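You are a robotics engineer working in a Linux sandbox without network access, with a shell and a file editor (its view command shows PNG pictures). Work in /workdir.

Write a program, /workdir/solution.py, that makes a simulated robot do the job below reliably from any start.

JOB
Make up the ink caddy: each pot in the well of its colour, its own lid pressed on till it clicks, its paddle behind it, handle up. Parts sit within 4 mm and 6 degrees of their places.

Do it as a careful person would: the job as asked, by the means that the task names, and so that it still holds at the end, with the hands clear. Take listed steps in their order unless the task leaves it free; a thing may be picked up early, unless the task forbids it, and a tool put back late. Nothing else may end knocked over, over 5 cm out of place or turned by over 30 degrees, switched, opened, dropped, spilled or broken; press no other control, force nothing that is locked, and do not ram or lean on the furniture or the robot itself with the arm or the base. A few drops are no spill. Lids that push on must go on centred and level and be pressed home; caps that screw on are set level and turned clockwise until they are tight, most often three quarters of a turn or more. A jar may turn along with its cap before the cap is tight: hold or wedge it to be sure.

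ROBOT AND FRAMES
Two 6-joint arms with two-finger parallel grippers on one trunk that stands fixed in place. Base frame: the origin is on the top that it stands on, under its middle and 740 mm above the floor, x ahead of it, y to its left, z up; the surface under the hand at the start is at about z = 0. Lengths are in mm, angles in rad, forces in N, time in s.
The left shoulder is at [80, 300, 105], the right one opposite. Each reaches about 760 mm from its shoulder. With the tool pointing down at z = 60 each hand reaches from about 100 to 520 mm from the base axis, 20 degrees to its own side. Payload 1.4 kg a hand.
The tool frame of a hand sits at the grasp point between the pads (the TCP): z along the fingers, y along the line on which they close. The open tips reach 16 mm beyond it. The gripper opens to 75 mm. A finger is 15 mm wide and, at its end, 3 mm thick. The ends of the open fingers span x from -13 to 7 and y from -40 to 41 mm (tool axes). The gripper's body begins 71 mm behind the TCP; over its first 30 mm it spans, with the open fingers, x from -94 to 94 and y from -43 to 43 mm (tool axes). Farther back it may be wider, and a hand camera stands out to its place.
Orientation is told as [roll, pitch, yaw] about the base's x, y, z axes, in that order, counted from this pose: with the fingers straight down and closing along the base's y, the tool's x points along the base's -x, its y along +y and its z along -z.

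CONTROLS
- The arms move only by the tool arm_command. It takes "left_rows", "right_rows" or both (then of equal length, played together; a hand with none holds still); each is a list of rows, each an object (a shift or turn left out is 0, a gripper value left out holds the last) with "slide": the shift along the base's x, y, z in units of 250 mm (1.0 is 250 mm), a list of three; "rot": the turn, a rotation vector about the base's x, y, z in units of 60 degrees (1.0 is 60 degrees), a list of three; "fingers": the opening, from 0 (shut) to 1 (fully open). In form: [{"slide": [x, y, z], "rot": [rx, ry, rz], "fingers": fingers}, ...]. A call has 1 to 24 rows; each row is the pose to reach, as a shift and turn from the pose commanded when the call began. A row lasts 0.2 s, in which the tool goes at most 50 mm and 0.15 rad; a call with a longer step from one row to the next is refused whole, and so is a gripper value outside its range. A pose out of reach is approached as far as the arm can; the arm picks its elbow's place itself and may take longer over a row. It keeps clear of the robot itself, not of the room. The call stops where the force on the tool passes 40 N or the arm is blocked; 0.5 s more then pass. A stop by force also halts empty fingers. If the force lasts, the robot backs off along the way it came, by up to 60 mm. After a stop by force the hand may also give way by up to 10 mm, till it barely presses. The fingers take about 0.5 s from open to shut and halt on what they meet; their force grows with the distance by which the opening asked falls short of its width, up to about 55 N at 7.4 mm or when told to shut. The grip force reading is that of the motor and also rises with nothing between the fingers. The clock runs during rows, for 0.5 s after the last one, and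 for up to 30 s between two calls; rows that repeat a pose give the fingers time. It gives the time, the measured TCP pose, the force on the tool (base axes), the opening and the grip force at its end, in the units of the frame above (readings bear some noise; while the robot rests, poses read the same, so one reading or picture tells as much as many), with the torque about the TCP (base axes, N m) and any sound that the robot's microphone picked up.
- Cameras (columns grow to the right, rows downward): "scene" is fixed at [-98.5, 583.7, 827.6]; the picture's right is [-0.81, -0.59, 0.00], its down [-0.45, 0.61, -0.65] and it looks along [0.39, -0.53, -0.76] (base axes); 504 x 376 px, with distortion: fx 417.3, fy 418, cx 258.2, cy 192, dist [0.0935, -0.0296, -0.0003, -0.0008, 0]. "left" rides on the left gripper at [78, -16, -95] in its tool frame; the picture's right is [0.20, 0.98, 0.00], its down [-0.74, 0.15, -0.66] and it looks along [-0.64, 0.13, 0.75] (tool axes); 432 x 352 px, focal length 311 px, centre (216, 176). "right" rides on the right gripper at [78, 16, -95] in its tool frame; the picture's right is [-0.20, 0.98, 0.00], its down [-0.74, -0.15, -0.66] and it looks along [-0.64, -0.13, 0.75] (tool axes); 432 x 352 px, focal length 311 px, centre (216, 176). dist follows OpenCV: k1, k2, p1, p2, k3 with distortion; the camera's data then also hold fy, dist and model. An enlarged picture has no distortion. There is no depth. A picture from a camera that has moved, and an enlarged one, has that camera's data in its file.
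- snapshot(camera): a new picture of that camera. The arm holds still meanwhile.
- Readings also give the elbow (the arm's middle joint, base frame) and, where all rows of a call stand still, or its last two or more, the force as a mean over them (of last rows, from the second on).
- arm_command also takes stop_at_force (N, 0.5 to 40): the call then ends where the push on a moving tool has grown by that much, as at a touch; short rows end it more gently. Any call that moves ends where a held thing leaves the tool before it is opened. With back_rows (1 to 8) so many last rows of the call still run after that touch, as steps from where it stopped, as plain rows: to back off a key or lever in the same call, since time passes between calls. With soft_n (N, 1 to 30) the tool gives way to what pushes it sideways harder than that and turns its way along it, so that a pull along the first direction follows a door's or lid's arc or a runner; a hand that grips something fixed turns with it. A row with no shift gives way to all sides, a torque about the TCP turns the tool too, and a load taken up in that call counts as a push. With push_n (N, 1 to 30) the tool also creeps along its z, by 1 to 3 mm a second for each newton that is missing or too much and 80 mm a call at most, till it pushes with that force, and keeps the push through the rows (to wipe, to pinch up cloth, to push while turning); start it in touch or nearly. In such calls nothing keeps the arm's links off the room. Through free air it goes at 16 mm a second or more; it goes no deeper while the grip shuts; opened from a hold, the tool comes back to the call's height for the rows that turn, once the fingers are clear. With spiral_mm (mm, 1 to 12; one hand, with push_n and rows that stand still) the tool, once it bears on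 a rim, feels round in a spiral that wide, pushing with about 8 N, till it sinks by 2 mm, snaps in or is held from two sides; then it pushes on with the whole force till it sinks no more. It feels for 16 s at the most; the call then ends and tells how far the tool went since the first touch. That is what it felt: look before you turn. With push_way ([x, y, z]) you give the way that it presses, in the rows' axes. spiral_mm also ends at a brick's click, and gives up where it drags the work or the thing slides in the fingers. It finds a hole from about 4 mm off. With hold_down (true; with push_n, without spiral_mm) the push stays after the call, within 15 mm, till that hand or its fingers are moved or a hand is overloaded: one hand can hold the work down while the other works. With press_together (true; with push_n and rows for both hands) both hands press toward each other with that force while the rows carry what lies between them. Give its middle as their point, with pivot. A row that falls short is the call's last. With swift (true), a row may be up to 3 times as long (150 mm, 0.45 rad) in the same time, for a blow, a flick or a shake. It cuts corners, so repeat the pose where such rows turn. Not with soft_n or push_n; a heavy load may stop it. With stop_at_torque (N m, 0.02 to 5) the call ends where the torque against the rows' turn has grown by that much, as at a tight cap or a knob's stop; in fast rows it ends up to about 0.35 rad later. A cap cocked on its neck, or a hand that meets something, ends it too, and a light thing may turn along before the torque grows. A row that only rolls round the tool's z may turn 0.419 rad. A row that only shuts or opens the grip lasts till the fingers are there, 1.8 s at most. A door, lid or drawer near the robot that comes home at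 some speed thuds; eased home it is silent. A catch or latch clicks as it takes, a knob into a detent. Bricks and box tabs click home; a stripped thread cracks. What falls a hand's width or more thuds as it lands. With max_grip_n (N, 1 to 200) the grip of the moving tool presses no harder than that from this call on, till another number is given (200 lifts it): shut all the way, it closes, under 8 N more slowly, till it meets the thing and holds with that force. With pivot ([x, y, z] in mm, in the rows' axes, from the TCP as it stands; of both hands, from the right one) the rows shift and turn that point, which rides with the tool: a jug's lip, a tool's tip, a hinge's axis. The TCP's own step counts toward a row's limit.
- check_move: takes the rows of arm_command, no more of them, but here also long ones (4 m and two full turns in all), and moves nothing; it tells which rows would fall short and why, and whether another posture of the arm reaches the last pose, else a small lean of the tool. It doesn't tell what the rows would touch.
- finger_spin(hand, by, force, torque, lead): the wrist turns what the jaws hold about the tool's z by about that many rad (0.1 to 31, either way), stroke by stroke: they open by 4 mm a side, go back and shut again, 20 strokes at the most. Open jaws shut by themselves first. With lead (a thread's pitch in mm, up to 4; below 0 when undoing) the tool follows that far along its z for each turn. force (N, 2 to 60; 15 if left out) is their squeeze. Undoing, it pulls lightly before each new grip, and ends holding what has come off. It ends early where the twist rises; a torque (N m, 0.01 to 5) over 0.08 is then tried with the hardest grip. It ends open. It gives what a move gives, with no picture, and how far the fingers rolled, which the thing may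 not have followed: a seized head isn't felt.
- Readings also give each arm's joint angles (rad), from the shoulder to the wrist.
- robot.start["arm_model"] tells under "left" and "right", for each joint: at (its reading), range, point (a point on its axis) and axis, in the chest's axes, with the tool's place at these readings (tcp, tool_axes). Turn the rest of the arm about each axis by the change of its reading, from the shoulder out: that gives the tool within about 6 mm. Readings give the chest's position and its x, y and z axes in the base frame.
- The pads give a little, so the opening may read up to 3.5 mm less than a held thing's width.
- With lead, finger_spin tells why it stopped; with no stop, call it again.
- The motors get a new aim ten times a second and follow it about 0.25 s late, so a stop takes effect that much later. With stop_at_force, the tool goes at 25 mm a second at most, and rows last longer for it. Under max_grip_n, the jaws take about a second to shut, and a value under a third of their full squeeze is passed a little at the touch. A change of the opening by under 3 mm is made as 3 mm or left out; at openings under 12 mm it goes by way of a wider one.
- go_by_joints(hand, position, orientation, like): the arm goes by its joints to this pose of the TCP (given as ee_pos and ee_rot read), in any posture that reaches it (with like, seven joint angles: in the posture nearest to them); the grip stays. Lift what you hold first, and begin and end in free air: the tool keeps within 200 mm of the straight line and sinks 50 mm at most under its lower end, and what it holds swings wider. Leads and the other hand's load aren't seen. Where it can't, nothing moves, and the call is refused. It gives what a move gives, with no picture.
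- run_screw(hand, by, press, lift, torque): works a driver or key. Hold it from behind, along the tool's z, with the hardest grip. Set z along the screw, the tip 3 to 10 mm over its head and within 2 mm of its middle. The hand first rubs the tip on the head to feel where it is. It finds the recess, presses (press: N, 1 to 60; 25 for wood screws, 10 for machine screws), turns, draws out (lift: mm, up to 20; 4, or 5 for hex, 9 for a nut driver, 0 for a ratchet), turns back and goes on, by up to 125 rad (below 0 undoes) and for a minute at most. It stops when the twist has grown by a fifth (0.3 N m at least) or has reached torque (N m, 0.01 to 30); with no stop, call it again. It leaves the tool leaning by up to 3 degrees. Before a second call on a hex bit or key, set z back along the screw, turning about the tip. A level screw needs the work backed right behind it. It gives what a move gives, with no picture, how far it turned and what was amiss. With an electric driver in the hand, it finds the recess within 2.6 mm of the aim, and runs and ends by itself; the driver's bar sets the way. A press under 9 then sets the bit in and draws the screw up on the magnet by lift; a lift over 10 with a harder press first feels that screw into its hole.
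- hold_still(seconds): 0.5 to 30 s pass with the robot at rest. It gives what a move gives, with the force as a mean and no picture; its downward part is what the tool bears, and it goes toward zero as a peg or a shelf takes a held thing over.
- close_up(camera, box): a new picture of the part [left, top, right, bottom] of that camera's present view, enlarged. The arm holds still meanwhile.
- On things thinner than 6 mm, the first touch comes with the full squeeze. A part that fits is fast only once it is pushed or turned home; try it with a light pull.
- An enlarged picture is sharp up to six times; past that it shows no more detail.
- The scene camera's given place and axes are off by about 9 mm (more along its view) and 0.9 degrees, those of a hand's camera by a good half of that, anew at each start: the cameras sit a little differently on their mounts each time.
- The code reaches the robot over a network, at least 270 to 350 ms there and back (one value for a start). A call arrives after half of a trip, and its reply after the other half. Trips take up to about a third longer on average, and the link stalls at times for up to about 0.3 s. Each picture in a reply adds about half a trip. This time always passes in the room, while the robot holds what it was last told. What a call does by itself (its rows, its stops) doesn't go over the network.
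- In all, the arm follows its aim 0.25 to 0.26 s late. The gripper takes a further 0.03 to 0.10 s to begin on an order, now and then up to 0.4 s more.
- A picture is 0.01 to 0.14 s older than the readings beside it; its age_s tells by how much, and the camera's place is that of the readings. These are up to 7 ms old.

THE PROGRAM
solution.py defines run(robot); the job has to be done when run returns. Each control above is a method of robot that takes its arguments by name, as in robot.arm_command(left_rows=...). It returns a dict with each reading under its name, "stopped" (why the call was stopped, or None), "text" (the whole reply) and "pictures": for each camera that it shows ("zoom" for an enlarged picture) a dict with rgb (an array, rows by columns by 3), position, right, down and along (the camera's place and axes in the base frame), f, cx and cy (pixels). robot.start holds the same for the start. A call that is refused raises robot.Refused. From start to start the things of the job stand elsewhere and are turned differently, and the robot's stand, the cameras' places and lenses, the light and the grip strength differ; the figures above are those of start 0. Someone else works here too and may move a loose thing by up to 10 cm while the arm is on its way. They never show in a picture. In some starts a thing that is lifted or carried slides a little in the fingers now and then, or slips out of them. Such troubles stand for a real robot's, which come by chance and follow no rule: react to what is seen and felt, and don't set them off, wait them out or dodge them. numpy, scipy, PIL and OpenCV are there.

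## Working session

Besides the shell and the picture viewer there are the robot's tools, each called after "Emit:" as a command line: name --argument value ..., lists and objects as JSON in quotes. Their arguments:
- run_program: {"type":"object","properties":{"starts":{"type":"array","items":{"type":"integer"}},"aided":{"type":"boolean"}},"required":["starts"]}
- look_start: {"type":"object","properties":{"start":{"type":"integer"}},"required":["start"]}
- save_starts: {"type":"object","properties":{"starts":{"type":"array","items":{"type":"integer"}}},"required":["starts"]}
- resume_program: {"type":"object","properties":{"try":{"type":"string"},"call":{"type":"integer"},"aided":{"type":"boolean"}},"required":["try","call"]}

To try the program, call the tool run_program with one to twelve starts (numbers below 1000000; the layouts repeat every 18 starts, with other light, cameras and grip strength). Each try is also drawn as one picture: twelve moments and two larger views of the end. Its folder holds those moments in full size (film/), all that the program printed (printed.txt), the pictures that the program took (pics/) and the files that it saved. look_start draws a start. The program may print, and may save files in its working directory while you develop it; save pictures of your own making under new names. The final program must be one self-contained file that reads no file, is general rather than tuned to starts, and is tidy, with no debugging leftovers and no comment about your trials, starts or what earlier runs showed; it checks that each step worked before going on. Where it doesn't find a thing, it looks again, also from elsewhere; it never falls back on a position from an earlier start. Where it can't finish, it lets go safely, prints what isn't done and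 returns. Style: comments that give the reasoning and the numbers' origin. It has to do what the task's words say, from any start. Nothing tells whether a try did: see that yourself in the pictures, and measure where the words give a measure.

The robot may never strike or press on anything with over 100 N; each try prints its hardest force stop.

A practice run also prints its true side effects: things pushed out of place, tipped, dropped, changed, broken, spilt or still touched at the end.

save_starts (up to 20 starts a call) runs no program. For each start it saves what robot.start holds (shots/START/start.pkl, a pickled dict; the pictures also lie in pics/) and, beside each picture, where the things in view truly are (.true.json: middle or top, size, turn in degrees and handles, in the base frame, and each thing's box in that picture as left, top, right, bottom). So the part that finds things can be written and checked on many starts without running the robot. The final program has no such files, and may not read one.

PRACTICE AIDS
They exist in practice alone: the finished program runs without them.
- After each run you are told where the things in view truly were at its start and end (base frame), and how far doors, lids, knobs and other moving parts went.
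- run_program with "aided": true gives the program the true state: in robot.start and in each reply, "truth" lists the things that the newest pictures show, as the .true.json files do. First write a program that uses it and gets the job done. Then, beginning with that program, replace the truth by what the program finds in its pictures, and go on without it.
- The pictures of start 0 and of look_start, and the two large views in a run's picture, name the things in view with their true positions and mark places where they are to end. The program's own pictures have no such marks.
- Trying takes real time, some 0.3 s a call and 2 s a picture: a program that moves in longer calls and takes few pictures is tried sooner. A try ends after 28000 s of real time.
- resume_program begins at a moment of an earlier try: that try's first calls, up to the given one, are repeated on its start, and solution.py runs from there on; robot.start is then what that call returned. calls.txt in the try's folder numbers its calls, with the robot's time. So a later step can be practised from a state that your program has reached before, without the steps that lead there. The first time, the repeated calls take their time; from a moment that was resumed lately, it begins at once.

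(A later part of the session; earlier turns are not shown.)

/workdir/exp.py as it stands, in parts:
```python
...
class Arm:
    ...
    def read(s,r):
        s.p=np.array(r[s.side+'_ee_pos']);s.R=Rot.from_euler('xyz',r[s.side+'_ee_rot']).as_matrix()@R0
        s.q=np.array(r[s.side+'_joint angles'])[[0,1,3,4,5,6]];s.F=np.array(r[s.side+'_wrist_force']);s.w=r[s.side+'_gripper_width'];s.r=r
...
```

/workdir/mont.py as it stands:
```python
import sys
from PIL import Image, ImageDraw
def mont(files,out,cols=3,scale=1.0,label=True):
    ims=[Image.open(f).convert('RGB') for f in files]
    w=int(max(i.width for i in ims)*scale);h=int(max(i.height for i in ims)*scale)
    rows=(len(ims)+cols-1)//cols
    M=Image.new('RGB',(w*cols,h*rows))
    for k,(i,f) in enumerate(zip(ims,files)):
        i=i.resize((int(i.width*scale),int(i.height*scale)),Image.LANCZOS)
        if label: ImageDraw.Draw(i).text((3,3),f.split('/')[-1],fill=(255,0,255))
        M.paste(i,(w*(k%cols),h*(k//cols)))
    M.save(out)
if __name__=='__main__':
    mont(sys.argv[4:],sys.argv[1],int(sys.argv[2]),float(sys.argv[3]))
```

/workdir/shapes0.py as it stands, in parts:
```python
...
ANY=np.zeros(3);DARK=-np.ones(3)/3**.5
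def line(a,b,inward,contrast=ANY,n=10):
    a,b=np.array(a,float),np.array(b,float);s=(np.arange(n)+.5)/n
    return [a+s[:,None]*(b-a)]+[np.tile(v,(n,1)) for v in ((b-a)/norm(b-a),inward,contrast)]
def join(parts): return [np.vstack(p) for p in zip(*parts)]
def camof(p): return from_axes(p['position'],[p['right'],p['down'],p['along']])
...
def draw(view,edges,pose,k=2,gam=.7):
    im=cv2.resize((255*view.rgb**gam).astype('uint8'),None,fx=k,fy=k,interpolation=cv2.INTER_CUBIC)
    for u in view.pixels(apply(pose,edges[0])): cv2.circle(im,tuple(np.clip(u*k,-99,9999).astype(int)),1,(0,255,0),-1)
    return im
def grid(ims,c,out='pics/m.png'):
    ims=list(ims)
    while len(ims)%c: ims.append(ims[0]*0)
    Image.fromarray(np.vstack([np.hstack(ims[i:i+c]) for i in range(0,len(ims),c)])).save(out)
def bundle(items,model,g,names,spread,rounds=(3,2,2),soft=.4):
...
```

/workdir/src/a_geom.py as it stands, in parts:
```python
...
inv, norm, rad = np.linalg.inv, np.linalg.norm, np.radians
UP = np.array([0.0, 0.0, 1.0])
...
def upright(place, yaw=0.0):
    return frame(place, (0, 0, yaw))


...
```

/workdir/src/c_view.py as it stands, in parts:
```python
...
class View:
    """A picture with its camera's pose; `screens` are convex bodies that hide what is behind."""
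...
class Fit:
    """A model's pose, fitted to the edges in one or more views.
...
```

View /workdir/pics/m.png

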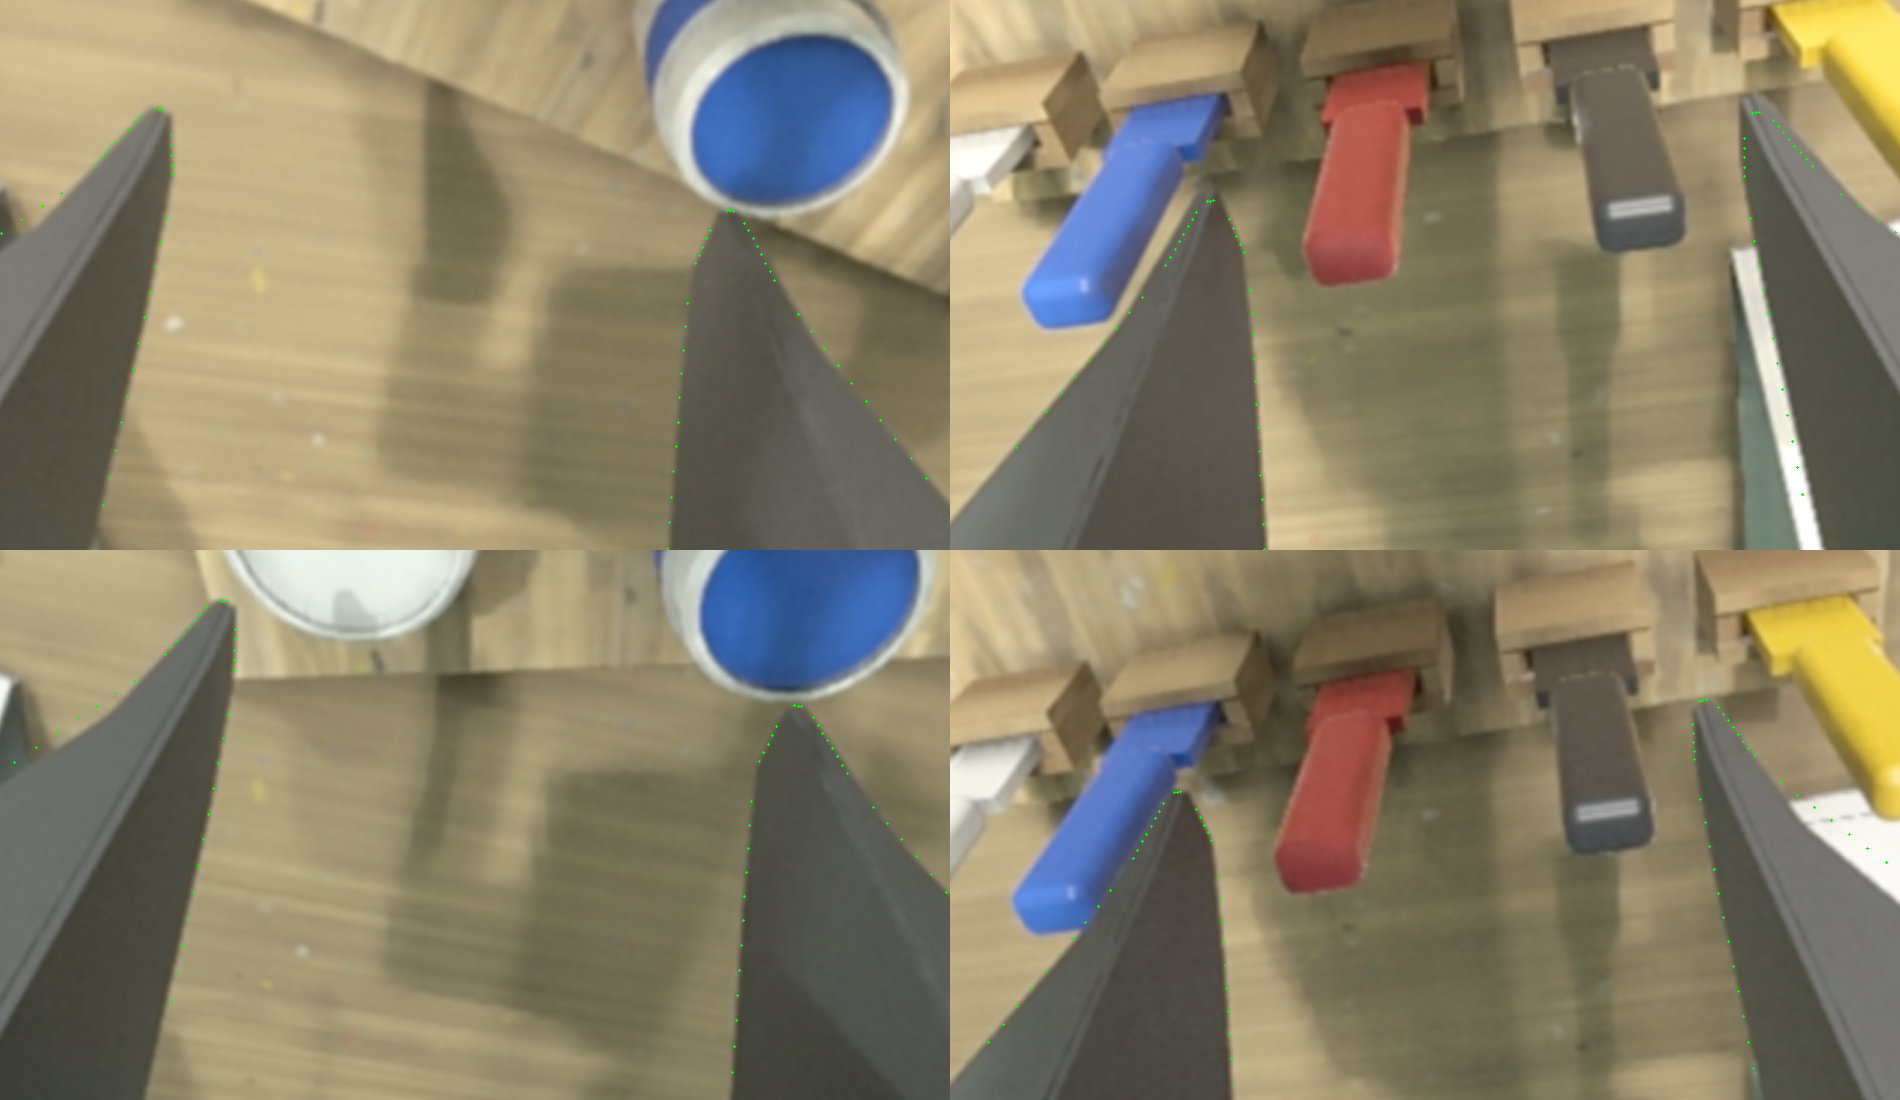

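```bash
cd /workdir; ls; ls src runs; cat src/a_geom.py; cat src/c_view.py
```

```text
V.pkl
V2.pkl
__pycache__
an1.py
exp.py
fing0.py
fit0.py
fit1.py
fit2.py
kin.py
mont.py
pics
reach.py
runs
shapes0.py
shots
solution.py
src
start0
tab.py
vis0.py
runs:
002_start1
003_start2
004_start2
005_start0
005_start3
005_start4
006_start3
007_start3
008_start3
008_start5
009_start13

src:
a_geom.py
c_view.py
import cv2
import numpy as np
from scipy.ndimage import gaussian_filter1d
from scipy.optimize import least_squares
from scipy.spatial.transform import Rotation

inv, norm, rad = np.linalg.inv, np.linalg.norm, np.radians
UP = np.array([0.0, 0.0, 1.0])


# ---------------------------------------------------------------- poses (4 x 4 matrices, mm)

def frame(place=(0, 0, 0), turn=(0, 0, 0)):
    """The pose at a place, turned by a rotation vector."""
    pose = np.eye(4)
    pose[:3, :3] = cv2.Rodrigues(np.array(turn, float))[0]
    pose[:3, 3] = place
    return pose


def from_axes(place, axes):
    """The pose at a place whose x, y and z axes are the given (rounded) rows."""
    return frame(place, Rotation.from_matrix(np.array(axes, float).T).as_rotvec())


def upright(place, yaw=0.0):
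    return frame(place, (0, 0, yaw))


def tool_pose(place, yaw, lean):
    """The tool pointing down, then leaning forward (its camera trails), heading along yaw."""
    return upright(place, yaw) @ frame(turn=(0, np.pi - lean, 0))


def apply(pose, points):
    return np.asarray(points, float) @ pose[:3, :3].T + pose[:3, 3]


def turn_of(pose):
    return Rotation.from_matrix(pose[:3, :3]).as_rotvec()


def yaw_of(pose):
    return np.arctan2(pose[1, 0], pose[0, 0])


def tilt_of(pose):
    return np.arccos(np.clip(pose[2, 2], -1, 1))


def wrap(angle, period=2 * np.pi):
    return (angle + period / 2) % period - period / 2


def ramp(value, low, high):
    return np.clip((value - low) / (high - low), 0, 1)


# ---------------------------------------------------------------- pictures

class View:
    """A picture with its camera's pose; `screens` are convex bodies that hide what is behind."""

    def __init__(self, picture, camera, screens=()):
        self.rgb = cv2.GaussianBlur(picture["rgb"].astype(np.float32) / 255, (0, 0), 0.6)
        self.focal, self.centre = picture["f"], np.array([picture["cx"], picture["cy"]])
        self.camera, self.eye = camera, camera[:3, 3]
        self.open = np.ones(self.rgb.shape[:2], np.float32)
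        self.colours = {}
        for body in screens:
            self.hide(body)

    def pixels(self, points):
        local = (points - self.eye) @ self.camera[:3, :3]
        return self.focal * local[..., :2] / np.maximum(local[..., 2:], 5) + self.centre

    def hide(self, body):
        corners = np.clip(self.pixels(body), -5000, 5000).astype(np.int32)
        cv2.fillConvexPoly(self.open, cv2.convexHull(corners), 0)

    @staticmethod
    def sample(image, pixels):
        """The image's values at an array (n, m, 2) of pixels; 0 outside of it."""
        at = (pixels - 0.5).astype(np.float32)
        return cv2.remap(image, at[..., 0], at[..., 1], cv2.INTER_LINEAR)

    def likeness(self, colour):
        if colour not in self.colours:
            self.colours[colour] = likeness(self.rgb, colour).astype(np.float32)
        return self.colours[colour]

    def measure(self, edges, pose, reach):
        """Seeks each sample of a model's edges across its projected line, `reach` pixels each way.

        Gives the pixels found, the lines' normals, and which samples are in sight and found.
        """
        points, along, inward, contrast = edges
        pixels = self.pixels(apply(pose, points))
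        tangent = self.pixels(apply(pose, points + 0.1 * along)) - pixels
        tangent /= norm(tangent, axis=1, keepdims=True) + 1e-9
        normal = tangent[:, ::-1] * (1, -1)
        inside = self.pixels(apply(pose, points + 0.1 * inward)) - pixels
        normal *= np.sign((normal * inside).sum(1, keepdims=True))
        steps = np.arange(-reach - 2, reach + 2.01, 0.5)
        line = pixels[:, None] + steps[:, None] * normal[:, None]
        profile = np.mean([self.sample(self.rgb, line + k * tangent[:, None])
                           for k in (-1.5, -0.5, 0.5, 1.5)], axis=0)
        # The slope is taken relative to the brightness, so that it is the same in shade.
        slope = 2 * gaussian_filter1d(profile, 1.2, axis=1, order=1)
        slope /= profile.mean(1, keepdims=True) + 0.05
        strength = np.where(contrast.any(1)[:, None], np.einsum("nsk,nk->ns", slope, contrast),
                            norm(slope, axis=2))
        clear = self.sample(self.open, line) > 0.99
        clear = clear[:, :-8] & clear[:, 8:]
        nearness = 1 - 0.6 * (steps[4:-4] / (reach + 1)) ** 2
        best = np.argmax(strength[:, 4:-4] * nearness * clear, axis=1) + 4
        before, peak, after = (strength[np.arange(len(best)), best + k] for k in (-1, 0, 1))
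        vertex = np.clip((before - after) / np.minimum(before - 2 * peak + after, -1e-9) / 2, -1, 1)
        found = pixels + (steps[best] + vertex / 2)[:, None] * normal
        in_sight = clear[:, clear.shape[1] // 2]
        return found, normal, in_sight, in_sight & (peak > 0.025) & (peak >= np.maximum(before, after))


class Fit:
    """A model's pose, fitted to the edges in one or more views.

    `spread` tells how far the pose may lie from the guess: mm along and rad about its own axes.
    `share` is the part of the edge samples in sight that were met, `count` their number, and
    `doubt` the covariance that is left of the six freedoms.
    """

    def __init__(self, views, model, guess, spread, reach=4.0):
        shift = np.zeros(6)
        prior = np.diag(1 / np.square(spread))
        self.pose, self.doubt = guess, inv(prior)
        for narrowing in (1, 1, 0.6, 0.4, 0.25, 0, 0):
            found = []
            for view in views:
                edges = model(apply(inv(self.pose), view.eye))
                scale = view.focal / norm(view.eye - apply(self.pose, edges[0].mean(0)))
                span = max(2, round(reach * narrowing * scale))
                pixels, normal, in_sight, met = view.measure(edges, self.pose, span)
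                found.append((view, edges[0][met], pixels[met], normal[met], span, in_sight.sum()))
            soft = np.concatenate([np.full(len(f[1]), max(0.5, f[4] / 4)) for f in found])

            def misses(change):
                pose = guess @ frame(change[:3], change[3:])
                return np.concatenate([((view.pixels(apply(pose, points)) - pixels) * normal).sum(1)
                                       for view, points, pixels, normal, _, _ in found])

            for _ in range(3):
                miss = misses(shift)
                slope = np.array([misses(shift + 1e-4 * e) - miss for e in np.eye(6)]).T / 1e-4
                # Cauchy weights. Neighbouring samples err alike, so four count as one.
                weight = 0.25 / (soft ** 2 + miss ** 2)
                self.doubt = inv(slope.T @ (slope * weight[:, None]) + prior)
                shift = shift - self.doubt @ (slope.T @ (weight * miss) + prior @ shift)
            self.pose = guess @ frame(shift[:3], shift[3:])
        self.count = int((np.abs(misses(shift)) < 1.0).sum())
        self.share = self.count / max(1, sum(f[5] for f in found))
        self.strain = np.abs(shift / spread).max()
```

```bash
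cd /workdir; cat kin.py; cat exp.py; cat shapes0.py
```

```text
import numpy as np, pickle
from scipy.spatial.transform import Rotation as Rot
from scipy.optimize import least_squares
R0=np.diag([-1.,1,-1])
class Kin:
    def __init__(s,start,side):
        m=start['arm_model'][side]
        s.idx=[0,1,3,4,5,6]
        s.at=np.array(m['at'])[s.idx]; s.rng=np.array(m['range'])[s.idx]
        s.c=np.array(start['chest position'])
        s.pt=np.array(m['point'])[s.idx]+s.c; s.ax=np.array(m['axis'])[s.idx]
        s.ax/=np.linalg.norm(s.ax,axis=1)[:,None]
        s.p=np.array(m['tcp'])+s.c; s.R=Rot.from_matrix(np.array(m['tool_axes']).T).as_matrix()
    def fk(s,q,pts=False):
        R=np.eye(3);t=np.zeros(3);P=[];A=[]
        for i in range(6):
            P.append(R@s.pt[i]+t);A.append(R@s.ax[i])
            Ri=Rot.from_rotvec(s.ax[i]*(q[i]-s.at[i])).as_matrix()
            t=t+R@(s.pt[i]-Ri@s.pt[i]);R=R@Ri
        if pts: return R@s.p+t,R@s.R,np.array(P),np.array(A)
        return R@s.p+t,R@s.R
    def ik(s,p,R,q0=None):
        def f(q):
            a,B=s.fk(q)
            return np.r_[a-p,200*Rot.from_matrix(B@R.T).as_rotvec()]
        r=least_squares(f,s.at if q0 is None else q0,bounds=(s.rng[:,0],s.rng[:,1]))
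        return r.x,np.linalg.norm(r.fun)
def tool(yaw,tilt):
    return Rot.from_euler('ZY',[yaw,-tilt],degrees=True).as_matrix()@R0
if __name__=='__main__':
    st=pickle.load(open('shots/0/start.pkl','rb'))
    k=Kin(st,'left')
    for z in (25,60,110,160,220):
        out=[]
        for tilt in (-30,-20,-10,0,10,20,30,40):
            ok=[r for r in range(100,700,10) if (lambda x:x[1]<0.5 and x[0][2]>0.3)(k.ik(np.array([60+r,300,z]),tool(0,tilt)))]
            out.append((tilt,(min(ok),max(ok)) if ok else None))
        print(z,out)
import numpy as np, pickle, time
from scipy.spatial.transform import Rotation as Rot
from kin import Kin, tool, R0
def rv(R): return Rot.from_matrix(R).as_rotvec()
def Rm(v): return Rot.from_rotvec(v).as_matrix()
LOG=[]
class Arm:
    def __init__(s,robot,side):
        s.robot=robot;s.side=side;s.k=Kin(robot.start,side);s.read(robot.start)
        s.cp,s.cR=s.p.copy(),s.R.copy();s.cq=s.q.copy()
        s.base=np.array([60,300 if side=='left' else -300.])
    def read(s,r):
        s.p=np.array(r[s.side+'_ee_pos']);s.R=Rot.from_euler('xyz',r[s.side+'_ee_rot']).as_matrix()@R0
        s.q=np.array(r[s.side+'_joint angles'])[[0,1,3,4,5,6]];s.F=np.array(r[s.side+'_wrist_force']);s.w=r[s.side+'_gripper_width'];s.r=r
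    def send(s,poses,fingers=None,**kw):
        rows=[]
        for p,R in poses:
            row={'slide':[float(x) for x in (p-s.cp)/250],'rot':[float(x) for x in rv(R@s.cR.T)/(np.pi/3)]}
            if fingers is not None: row['fingers']=fingers
            rows.append(row)
        r=s.robot.arm_command(**{s.side+'_rows':rows},**kw)
        s.read(r);s.cp,s.cR=poses[-1][0].copy(),poses[-1][1].copy();s.cq=s.k.ik(s.cp,s.cR,s.cq)[0]
        for l in r['text'].split('\n'):
            if ':' not in l or 'reach' in l or 'sound' in l or 'stop' in l: print('   >>',l)
        LOG.append(dict(kind='move',side=s.side,cp=s.cp,cR=s.cR,cq=s.cq,p=s.p,R=s.R,q=s.q,F=s.F,w=s.w,text=r['text']))
        return r
    def joints(s,q,fingers=None,**kw):
        a,A=s.k.fk(s.cq);b,B=s.k.fk(q)
        n=int(max(np.linalg.norm(b-a)/30,np.linalg.norm(rv(B@A.T))/0.1,np.abs(q-s.cq).max()/0.1))+1
        P=[s.k.fk(s.cq+(q-s.cq)*(i+1)/n) for i in range(n)]
        for i in range(0,n,24): r=s.send(P[i:i+24],fingers,**kw)
        return r
    def go(s,p,yaw,tilt,fingers=None,roll=0):
        p=np.array(p,float)
        if yaw is None: yaw=np.degrees(np.arctan2(*(p[:2]-s.base)[::-1]))
        R=tool(yaw,tilt)@Rm([0,0,np.radians(roll)])
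        q,e=s.k.ik(p,R,s.cq)
        if e>1: print('unreachable',p,yaw,tilt,e);return None
        return s.joints(q,fingers)
    def line(s,d,step=20,fingers=None,**kw):
        d=np.array(d,float);n=int(np.linalg.norm(d)/step)+1
        return s.send([(s.cp+d*(i+1)/n,s.cR) for i in range(n)],fingers,**kw)
    def snap(s,tag='',box=None):
        r=s.robot.snapshot(camera=s.side) if box is None else s.robot.close_up(camera=s.side,box=box)
        pic=list(r['pictures'].values())[0]
        LOG.append(dict(kind='pic',tag=tag,side=s.side,pic=pic,p=s.p,R=s.R,q=s.q,cq=s.cq,F=s.F,w=s.w,truth=r.get('truth'),box=box))
        return pic
def save(robot):
    pickle.dump(dict(start=robot.start,log=LOG),open('log.pkl','wb'))
def boxat(pic,X,half):
    R=np.array([pic['right'],pic['down'],pic['along']]);Y=R@(np.array(X,float)-pic['position'])
    u=pic['f']*Y[0]/Y[2]+pic['cx'];v=pic['f']*Y[1]/Y[2]+pic['cy'];h=half*pic['f']/Y[2];w=h*432/352
    u=np.clip(u,w,432-w);v=np.clip(v,h,352-h)
    return [int(u-w),int(v-h),int(u+w),int(v+h)]
exec(open('/workdir/src/a_geom.py').read())
exec(open('/workdir/src/c_view.py').read())
import pickle,glob
from PIL import Image
np.set_printoptions(suppress=True,linewidth=200,precision=2)
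ANY=np.zeros(3);DARK=-np.ones(3)/3**.5
def line(a,b,inward,contrast=ANY,n=10):
    a,b=np.array(a,float),np.array(b,float);s=(np.arange(n)+.5)/n
    return [a+s[:,None]*(b-a)]+[np.tile(v,(n,1)) for v in ((b-a)/norm(b-a),inward,contrast)]
def join(parts): return [np.vstack(p) for p in zip(*parts)]
def camof(p): return from_axes(p['position'],[p['right'],p['down'],p['along']])
def toolof(r,side):
    T=frame(r[side+'_ee_pos'],Rotation.from_euler('xyz',r[side+'_ee_rot']).as_rotvec());return T@frame(turn=(0,np.pi,0))
def draw(view,edges,pose,k=2,gam=.7):
    im=cv2.resize((255*view.rgb**gam).astype('uint8'),None,fx=k,fy=k,interpolation=cv2.INTER_CUBIC)
    for u in view.pixels(apply(pose,edges[0])): cv2.circle(im,tuple(np.clip(u*k,-99,9999).astype(int)),1,(0,255,0),-1)
    return im
def grid(ims,c,out='pics/m.png'):
    ims=list(ims)
    while len(ims)%c: ims.append(ims[0]*0)
    Image.fromarray(np.vstack([np.hstack(ims[i:i+c]) for i in range(0,len(ims),c)])).save(out)
def bundle(items,model,g,names,spread,rounds=(3,2,2),soft=.4):
    # items: dict(view,pose,guess,arg)
    for reach in rounds:
        Z=[]
        for it in items:
            eye=apply(inv(it['pose']),it['view'].eye);it['eye']=eye
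            Z.append(it['view'].measure(model(g,eye,it.get('arg')),it['pose'],reach))
        n=len(names)
        def f(x):
            h=dict(g);h.update({k:g[k]+x[i] for i,k in enumerate(names)});o=[]
            for it,y,(px,nr,_,ok) in zip(items,x[n:].reshape(-1,6),Z):
                P=it['pose']@frame(y[:3],y[3:]/50);D=inv(it['guess'])@P
                o.append(((it['view'].pixels(apply(P,model(h,it['eye'],it.get('arg'))[0][ok]))-px[ok])*nr[ok]).sum(1))
                o.append(np.r_[D[:3,3],turn_of(D)]/spread*.5)
            return np.concatenate(o+[x[:n]*.05])
        from scipy.sparse import lil_matrix
        N=[z[3].sum()+6 for z in Z];S=lil_matrix((sum(N)+n,n+6*len(items)));S[:,:n]=1;a=0
        for i,k in enumerate(N): S[a:a+k,n+6*i:n+6*i+6]=1;a+=k
        r=least_squares(f,np.zeros(S.shape[1]),jac_sparsity=S,loss='soft_l1',f_scale=soft,max_nfev=30,x_scale='jac')
        for i,k in enumerate(names): g[k]+=r.x[i]
        for it,y in zip(items,r.x[n:].reshape(-1,6)): it['pose']=it['pose']@frame(y[:3],y[3:]/50)
        print({k:round(float(v),2) for k,v in g.items()},'med',np.median(abs(r.fun)).round(2))
```

```bash
cd /workdir; ls runs/006_start3/pics | head -100; python3 -c "
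import pickle
L=pickle.load(open('runs/006_start3/log.pkl','rb'))
for i,l in enumerate(L['log']):
    if l['kind']=='pic': print(i,l['tag'],l['side'],l['box'],l['p'],l['pic']['f'])
"; cat shots/0/pics/*scene.true.json | head -c 4000
```

```text
000_left.json
000_left.png
000_right.json
000_right.png
000_scene.json
000_scene.png
004_left.json
004_left.png
005_zoom.json
005_zoom.png
008_left.json
008_left.png
009_zoom.json
009_zoom.png
011_left.json
011_left.png
012_zoom.json
012_zoom.png
018_left.json
018_left.png
019_zoom.json
019_zoom.png
024_left.json
024_left.png
025_zoom.json
025_zoom.png
027_left.json
027_left.png
028_zoom.json
028_zoom.png
031_left.json
031_left.png
032_zoom.json
032_zoom.png
035_left.json
035_left.png
036_zoom.json
036_zoom.png
039_left.json
039_left.png
040_zoom.json
040_zoom.png
045_left.json
045_left.png
046_zoom.json
046_zoom.png
049_left.json
049_left.png
050_zoom.json
050_zoom.png
054_left.json
054_left.png
055_zoom.json
055_zoom.png
058_left.json
058_left.png
059_zoom.json
059_zoom.png
063_left.json
063_left.png
064_zoom.json
064_zoom.png
070_right.json
070_right.png
071_zoom.json
071_zoom.png
074_right.json
074_right.png
075_zoom.json
075_zoom.png
079_right.json
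079_right.png
080_zoom.json
080_zoom.png
085_right.json
085_right.png
086_zoom.json
086_zoom.png
091_right.json
091_right.png
092_zoom.json
092_zoom.png
096_right.json
096_right.png
097_zoom.json
097_zoom.png
100_right.json
100_right.png
101_zoom.json
101_zoom.png
105_right.json
105_right.png
106_zoom.json
106_zoom.png
109_right.json
109_right.png
110_zoom.json
110_zoom.png
3 pot left None [378.9 284.1 136.9] 311.1
4 potz left [126, 17, 291, 152] [378.9 284.1 136.9] 811.1
6 pot left None [277.3 312.6 139.8] 311.1
7 potz left [130, 12, 295, 146] [277.3 312.6 139.8] 814.5
9 pot left None [333.5 314.1 138.1] 311.1
10 potz left [130, 0, 332, 164] [333.5 314.1 138.1] 665.3
14 pot left None [268.6 238.7  78. ] 311.1
15 potz left [128, 71, 293, 206] [268.6 238.7  78. ] 811.1
19 slot left None [394.  107.1 111.5] 311.1
20 slotz left [173, 57, 338, 192] [394.  107.1 111.5] 811.1
22 slot left None [408. 134. 102.] 311.1
23 slotz left [143, 67, 278, 177] [408. 134. 102.] 995.5
25 slot left None [418.2 135.2 102.7] 311.1
26 slotz left [144, 50, 283, 164] [418.2 135.2 102.7] 960.6
28 slot left None [418.6 134.1  96.4] 311.1
29 slotz left [146, 40, 295, 161] [418.6 134.1  96.4] 902.0
31 well left None [356.4 130.8  98.3] 311.1
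32 wellz left [134, 19, 309, 161] [356.4 130.8  98.3] 768.0
36 fing left None [349.6 154.8 147.5] 311.1
37 fingz left [90, 70, 336, 270] [349.6 154.8 147.5] 546.3
40 fing left None [349.7 154.8 148.1] 311.1
41 fingz left [90, 70, 336, 270] [349.7 154.8 148.1] 546.3
44 fing left None [349.7 155.  148.1] 311.1
45 fingz left [90, 70, 336, 270] [349.7 155.  148.1] 546.3
48 fing left None [349.7 155.2 148.1] 311.1
49 fingz left [90, 70, 336, 270] [349.7 155.2 148.1] 546.3
52 fing left None [349.9 155.5 148.1] 311.1
53 fingz left [90, 70, 336, 270] [349.9 155.5 148.1] 546.3
58 paddle right None [ 338.1 -320.2  100.4] 311.1
59 paddlez right [114, 82, 350, 274] [ 338.1 -320.2  100.4] 569.5
61 paddle right None [ 347.9 -319.3   80.3] 311.1
62 paddlez right [95, 50, 355, 262] [ 347.9 -319.3   80.3] 516.5
65 paddle right None [ 389.6 -451.5  151.2] 311.1
66 paddlez right [138, 3, 359, 183] [ 389.6 -451.5  151.2] 608.1
70 lid right None [ 233.  -345.4   72.8] 311.1
71 lidz right [122, 25, 307, 175] [ 233.  -345.4   72.8] 726.4
75 fing right None [ 231.7 -344.7  144.3] 311.1
76 fingz right [90, 70, 336, 270] [ 231.7 -344.7  144.3] 546.3
79 fing right None [ 232.  -344.9  144.7] 311.1
80 fingz right [90, 70, 336, 270] [ 232.  -344.9  144.7] 546.3
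83 fing right None [ 231.7 -345.1  145. ] 311.1
84 fingz right [90, 70, 336, 270] [ 231.7 -345.1  145. ] 546.3
87 fing right None [ 231.8 -345.   145.2] 311.1
88 fingz right [90, 70, 336, 270] [ 231.8 -345.   145.2] 546.3
91 fing right None [ 231.8 -345.1  145.5] 311.1
92 fingz right [90, 70, 336, 270] [ 231.8 -345.1  145.5] 546.3
{"time_s": 0.0, "things": [{"name": "ink caddy", "centre": [354.0, -8.0, 25.0], "size": [330.0, 126.0, 50.0], "yaw": -99.0, "tilt": 0, "foot_top_z": [0.0, 50.0], "box": [200, 124, 312, 206]}, {"name": "blue ink pot", "centre": [398.0, 354.0, 35.0], "size": [45.0, 45.0, 52.0], "yaw": -106.0, "tilt": 0, "foot_top_z": [9.0, 61.0], "box": [121, 242, 146, 271]}, {"name": "blue ink paddle", "centre": [412.0, -366.0, 59.0], "size": [20.0, 10.0, 100.0], "yaw": -90.0, "tilt": 2, "foot_top_z": [9.0, 109.0], "box": [304, 73, 312, 95]}, {"name": "yellow ink pot", "centre": [295.0, 430.0, 35.0], "size": [45.0, 45.0, 52.0], "yaw": -106.0, "tilt": 0, "foot_top_z": [9.0, 61.0], "box": [126, 296, 154, 327]}, {"name": "yellow ink paddle", "centre": [411.0, -228.0, 59.0], "size": [20.0, 10.0, 100.0], "yaw": -90.0, "tilt": 2, "foot_top_z": [9.0, 109.0], "box": [278, 95, 286, 119]}, {"name": "red ink pot", "centre": [404.0, 430.0, 35.0], "size": [45.0, 45.0, 52.0], "yaw": -106.0, "tilt": 0, "foot_top_z": [9.0, 61.0], "box": [89, 266, 117, 296]}, {"name": "red ink paddle", "centre": [411.0, -319.0, 59.0], "size": [20.0, 10.0, 100.0], "yaw": -90.0, "tilt": 3, "foot_top_z": [9.0, 110.0], "box": [296, 80, 304, 103]}, {"name": "white ink pot", "centre": [363.0, 286.0, 35.0], "size": [45.0, 45.0, 52.0], "yaw": -106.0, "tilt": 0, "foot_top_z": [9.0, 61.0], "box": [157, 230, 180, 258]}, {"name": "white ink paddle", "centre": [412.0, -412.0, 59.0], "size": [20.0, 10.0, 100.0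], "yaw": -90.0, "tilt": 2, "foot_top_z": [9.0, 109.0], "box": [312, 65, 320, 88]}, {"name": "black ink pot", "centre": [270.0, 344.0, 35.0], "size": [45.0, 45.0, 52.0], "yaw": -106.0, "tilt": 0, "foot_top_z": [9.0, 61.0], "box": [169, 270, 193, 301]}, {"name": "black ink paddle", "centre": [411.0, -274.0, 59.0], "size": [20.0, 10.0, 100.0], "yaw": -90.0, "tilt": 2, "foot_top_z": [9.0, 109.0], "box": [287, 91, 294, 111]}, {"name": "blue pot lid", "centre": [330.0, -398.0, 16.0], "size": [50.0, 50.0, 14.0], "yaw": -90.0, "tilt": 0, "foot_top_z": [9.0, 23.0], "box": [326, 97, 343, 111]}, {"name": "yellow pot lid", "centre": [330.0, -242.0, 16.0], "size": [50.0, 50.0, 14.0], "yaw": -90.0, "tilt": 0, "foot_top_z": [9.0, 23.0], "box": [297, 123, 316, 138]}, {"name": "red pot lid", "centre": [238.0, -287.0, 16.0], "size": [50.0, 50.0, 14.0], "yaw": -63.0, "tilt": 0, "foot_top_z": [9.0, 23.0], "box": [333, 128, 351, 143]}, {"name": "white pot lid", "centre": [330.0, -320.0, 16.0], "size": [50.0, 50.0, 14.0], "yaw": -90.0, "tilt": 0, "foot_top_z": [9.0, 23.0], "box": [312, 110, 330, 125]}, {"name": "black pot lid", "centre": [250.0, -360.0, 16.0], "size": [50.0, 50.0, 14.0], "yaw": -90.0, "tilt": 0, "foot_top_z": [9.0, 23.0], "box": [342, 113, 360, 128]}]}
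```

View /workdir/start0/pics/000_scene.png

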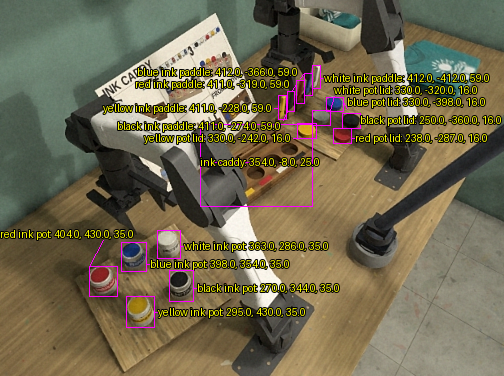

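```bash
cd /workdir; P=runs/006_start3/pics; python3 mont.py pics/m.png 3 1 $P/005_zoom.png $P/009_zoom.png $P/012_zoom.png $P/019_zoom.png $P/025_zoom.png $P/040_zoom.png $P/071_zoom.png $P/075_zoom.png $P/080_zoom.png $P/086_zoom.png $P/046_zoom.png $P/058_left.png
```

```text
(no output)
```

View /workdir/pics/m.png

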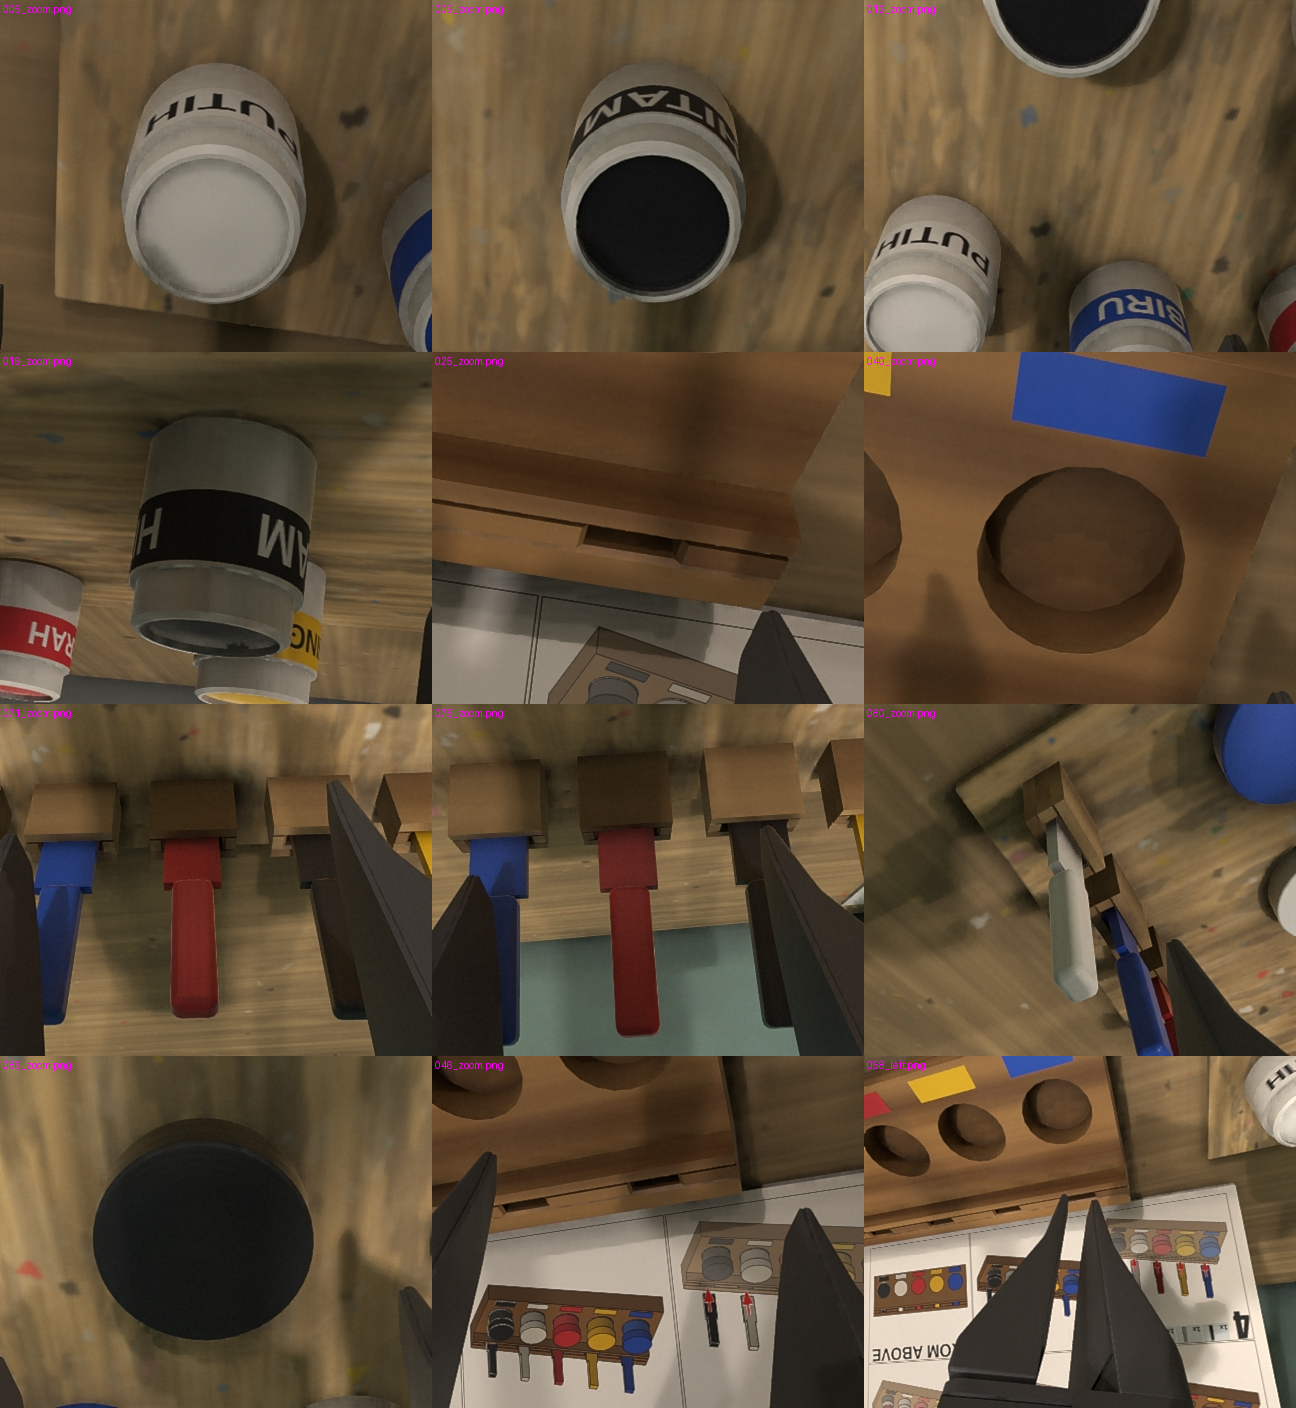

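```bash
cd /workdir; cat > shapes1.py <<'EOF'
exec(open('/workdir/shapes0.py').read())
L=pickle.load(open('runs/006_start3/log.pkl','rb'));log=L['log']
def ring(r,z,eye,part,n=16,half=1.3,contrast=ANY):
    a0=np.arctan2(eye[1],eye[0])
    if part=='far': a0+=np.pi
    if part=='all': half=np.pi
    a=a0+half*((np.arange(n)+.5)/n*2-1)
    u=np.c_[np.cos(a),np.sin(a),0*a]
    return [r*u+(0,0,z),np.cross(UP,u),-u,np.tile(contrast,(n,1))]
def sides(r,z0,z1,eye,n=6):
    a0=np.arctan2(eye[1],eye[0]);d=np.arccos(min(1,r/norm(eye[:2])));o=[]
    for s in (-1,1):
        u=np.array([np.cos(a0+s*d),np.sin(a0+s*d),0]);o.append(line(r*u+(0,0,z0),r*u+(0,0,z1),-u,n=n))
    return join(o)
def pot(g,eye,arg):
    return join([ring(g['ri'],52,eye,'all',24),ring(g['ro'],g['zo'],eye,'far'),ring(g['rb'],g['b0'],eye,'near'),ring(g['rb'],g['b1'],eye,'near'),sides(22.5,3,38,eye),ring(g['rf'],g['zf'],eye,'near')])
def T(l,name):
    t=[t for t in l['truth'] if t['name']==name][0];return upright((*t['centre'][:2],t['foot_top_z'][0]),rad(t['yaw']))
if __name__=='__main__':
    g=dict(ri=18.5,ro=20.5,zo=51.5,rb=22.6,b0=21,b1=37,rf=22,zf=.5)
    items=[]
    for i,name in ((3,'white'),(4,'white'),(6,'black'),(7,'black'),(14,'black'),(15,'black'),(9,'blue'),(9,'white'),(9,'red'),(6,'blue'),(6,'yellow')):
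        l=log[i];v=View(l['pic'],camof(l['pic']))
        try: P=T(l,name+' ink pot')
        except IndexError: continue
        # coarse shift in the camera's plane
        best=(0,None)
        for dx in range(-20,21,4):
            for dy in range(-20,21,4):
                Q=P.copy();Q[:3,3]+=v.camera[:3,0]*dx+v.camera[:3,1]*dy
                f=Fit([v],lambda e:pot(g,e,None),Q,np.array([5,5,5,.03,.03,1e-4]),reach=3)
                if f.count>best[0]: best=(f.count,f.pose)
        print(i,name,best[0],best[1][:3,3]-P[:3,3])
        items.append(dict(view=v,pose=best[1],guess=best[1]))
    pickle.dump(items,open('potitems.pkl','wb'))
    bundle(items,pot,g,list(g),np.array([5,5,5,.03,.03,.001]),rounds=(4,3,2,2))
    grid([draw(it['view'],pot(g,it['eye'],None),it['pose'],1) for it in items],3)
EOF
time python3 shapes1.py
```

```text
3 white 62 [ 1.69  0.11 -0.51]
4 white 57 [ 1.76  0.11 -0.46]
6 black 73 [ 1.22  1.89 -3.4 ]
7 black 72 [ 1.11  1.62 -2.91]
14 black 70 [-0.71  7.28  1.18]
15 black 54 [-0.91  6.38  1.49]
9 blue 80 [ 1.26  5.06 -5.26]
9 white 67 [ 3.45  2.94 -0.76]
9 red 83 [-3.95  4.6  -1.62]
6 blue 82 [ 2.03  9.19 -4.59]
6 yellow 80 [-2.    2.96 -2.61]
{'ri': 18.0, 'ro': 19.81, 'zo': 51.44, 'rb': 22.63, 'b0': 20.71, 'b1': 38.02, 'rf': 22.67, 'zf': 1.51} med 0.26
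{'ri': 17.93, 'ro': 19.66, 'zo': 51.45, 'rb': 22.69, 'b0': 20.73, 'b1': 38.53, 'rf': 22.73, 'zf': 1.51} med 0.23
{'ri': 17.87, 'ro': 19.74, 'zo': 51.4, 'rb': 22.62, 'b0': 20.85, 'b1': 38.65, 'rf': 22.69, 'zf': 1.7} med 0.21
{'ri': 17.85, 'ro': 19.75, 'zo': 51.4, 'rb': 22.62, 'b0': 20.89, 'b1': 38.68, 'rf': 22.65, 'zf': 1.76} med 0.21
real	0m16.764s
user	0m16.728s
sys	0m0.140s
```

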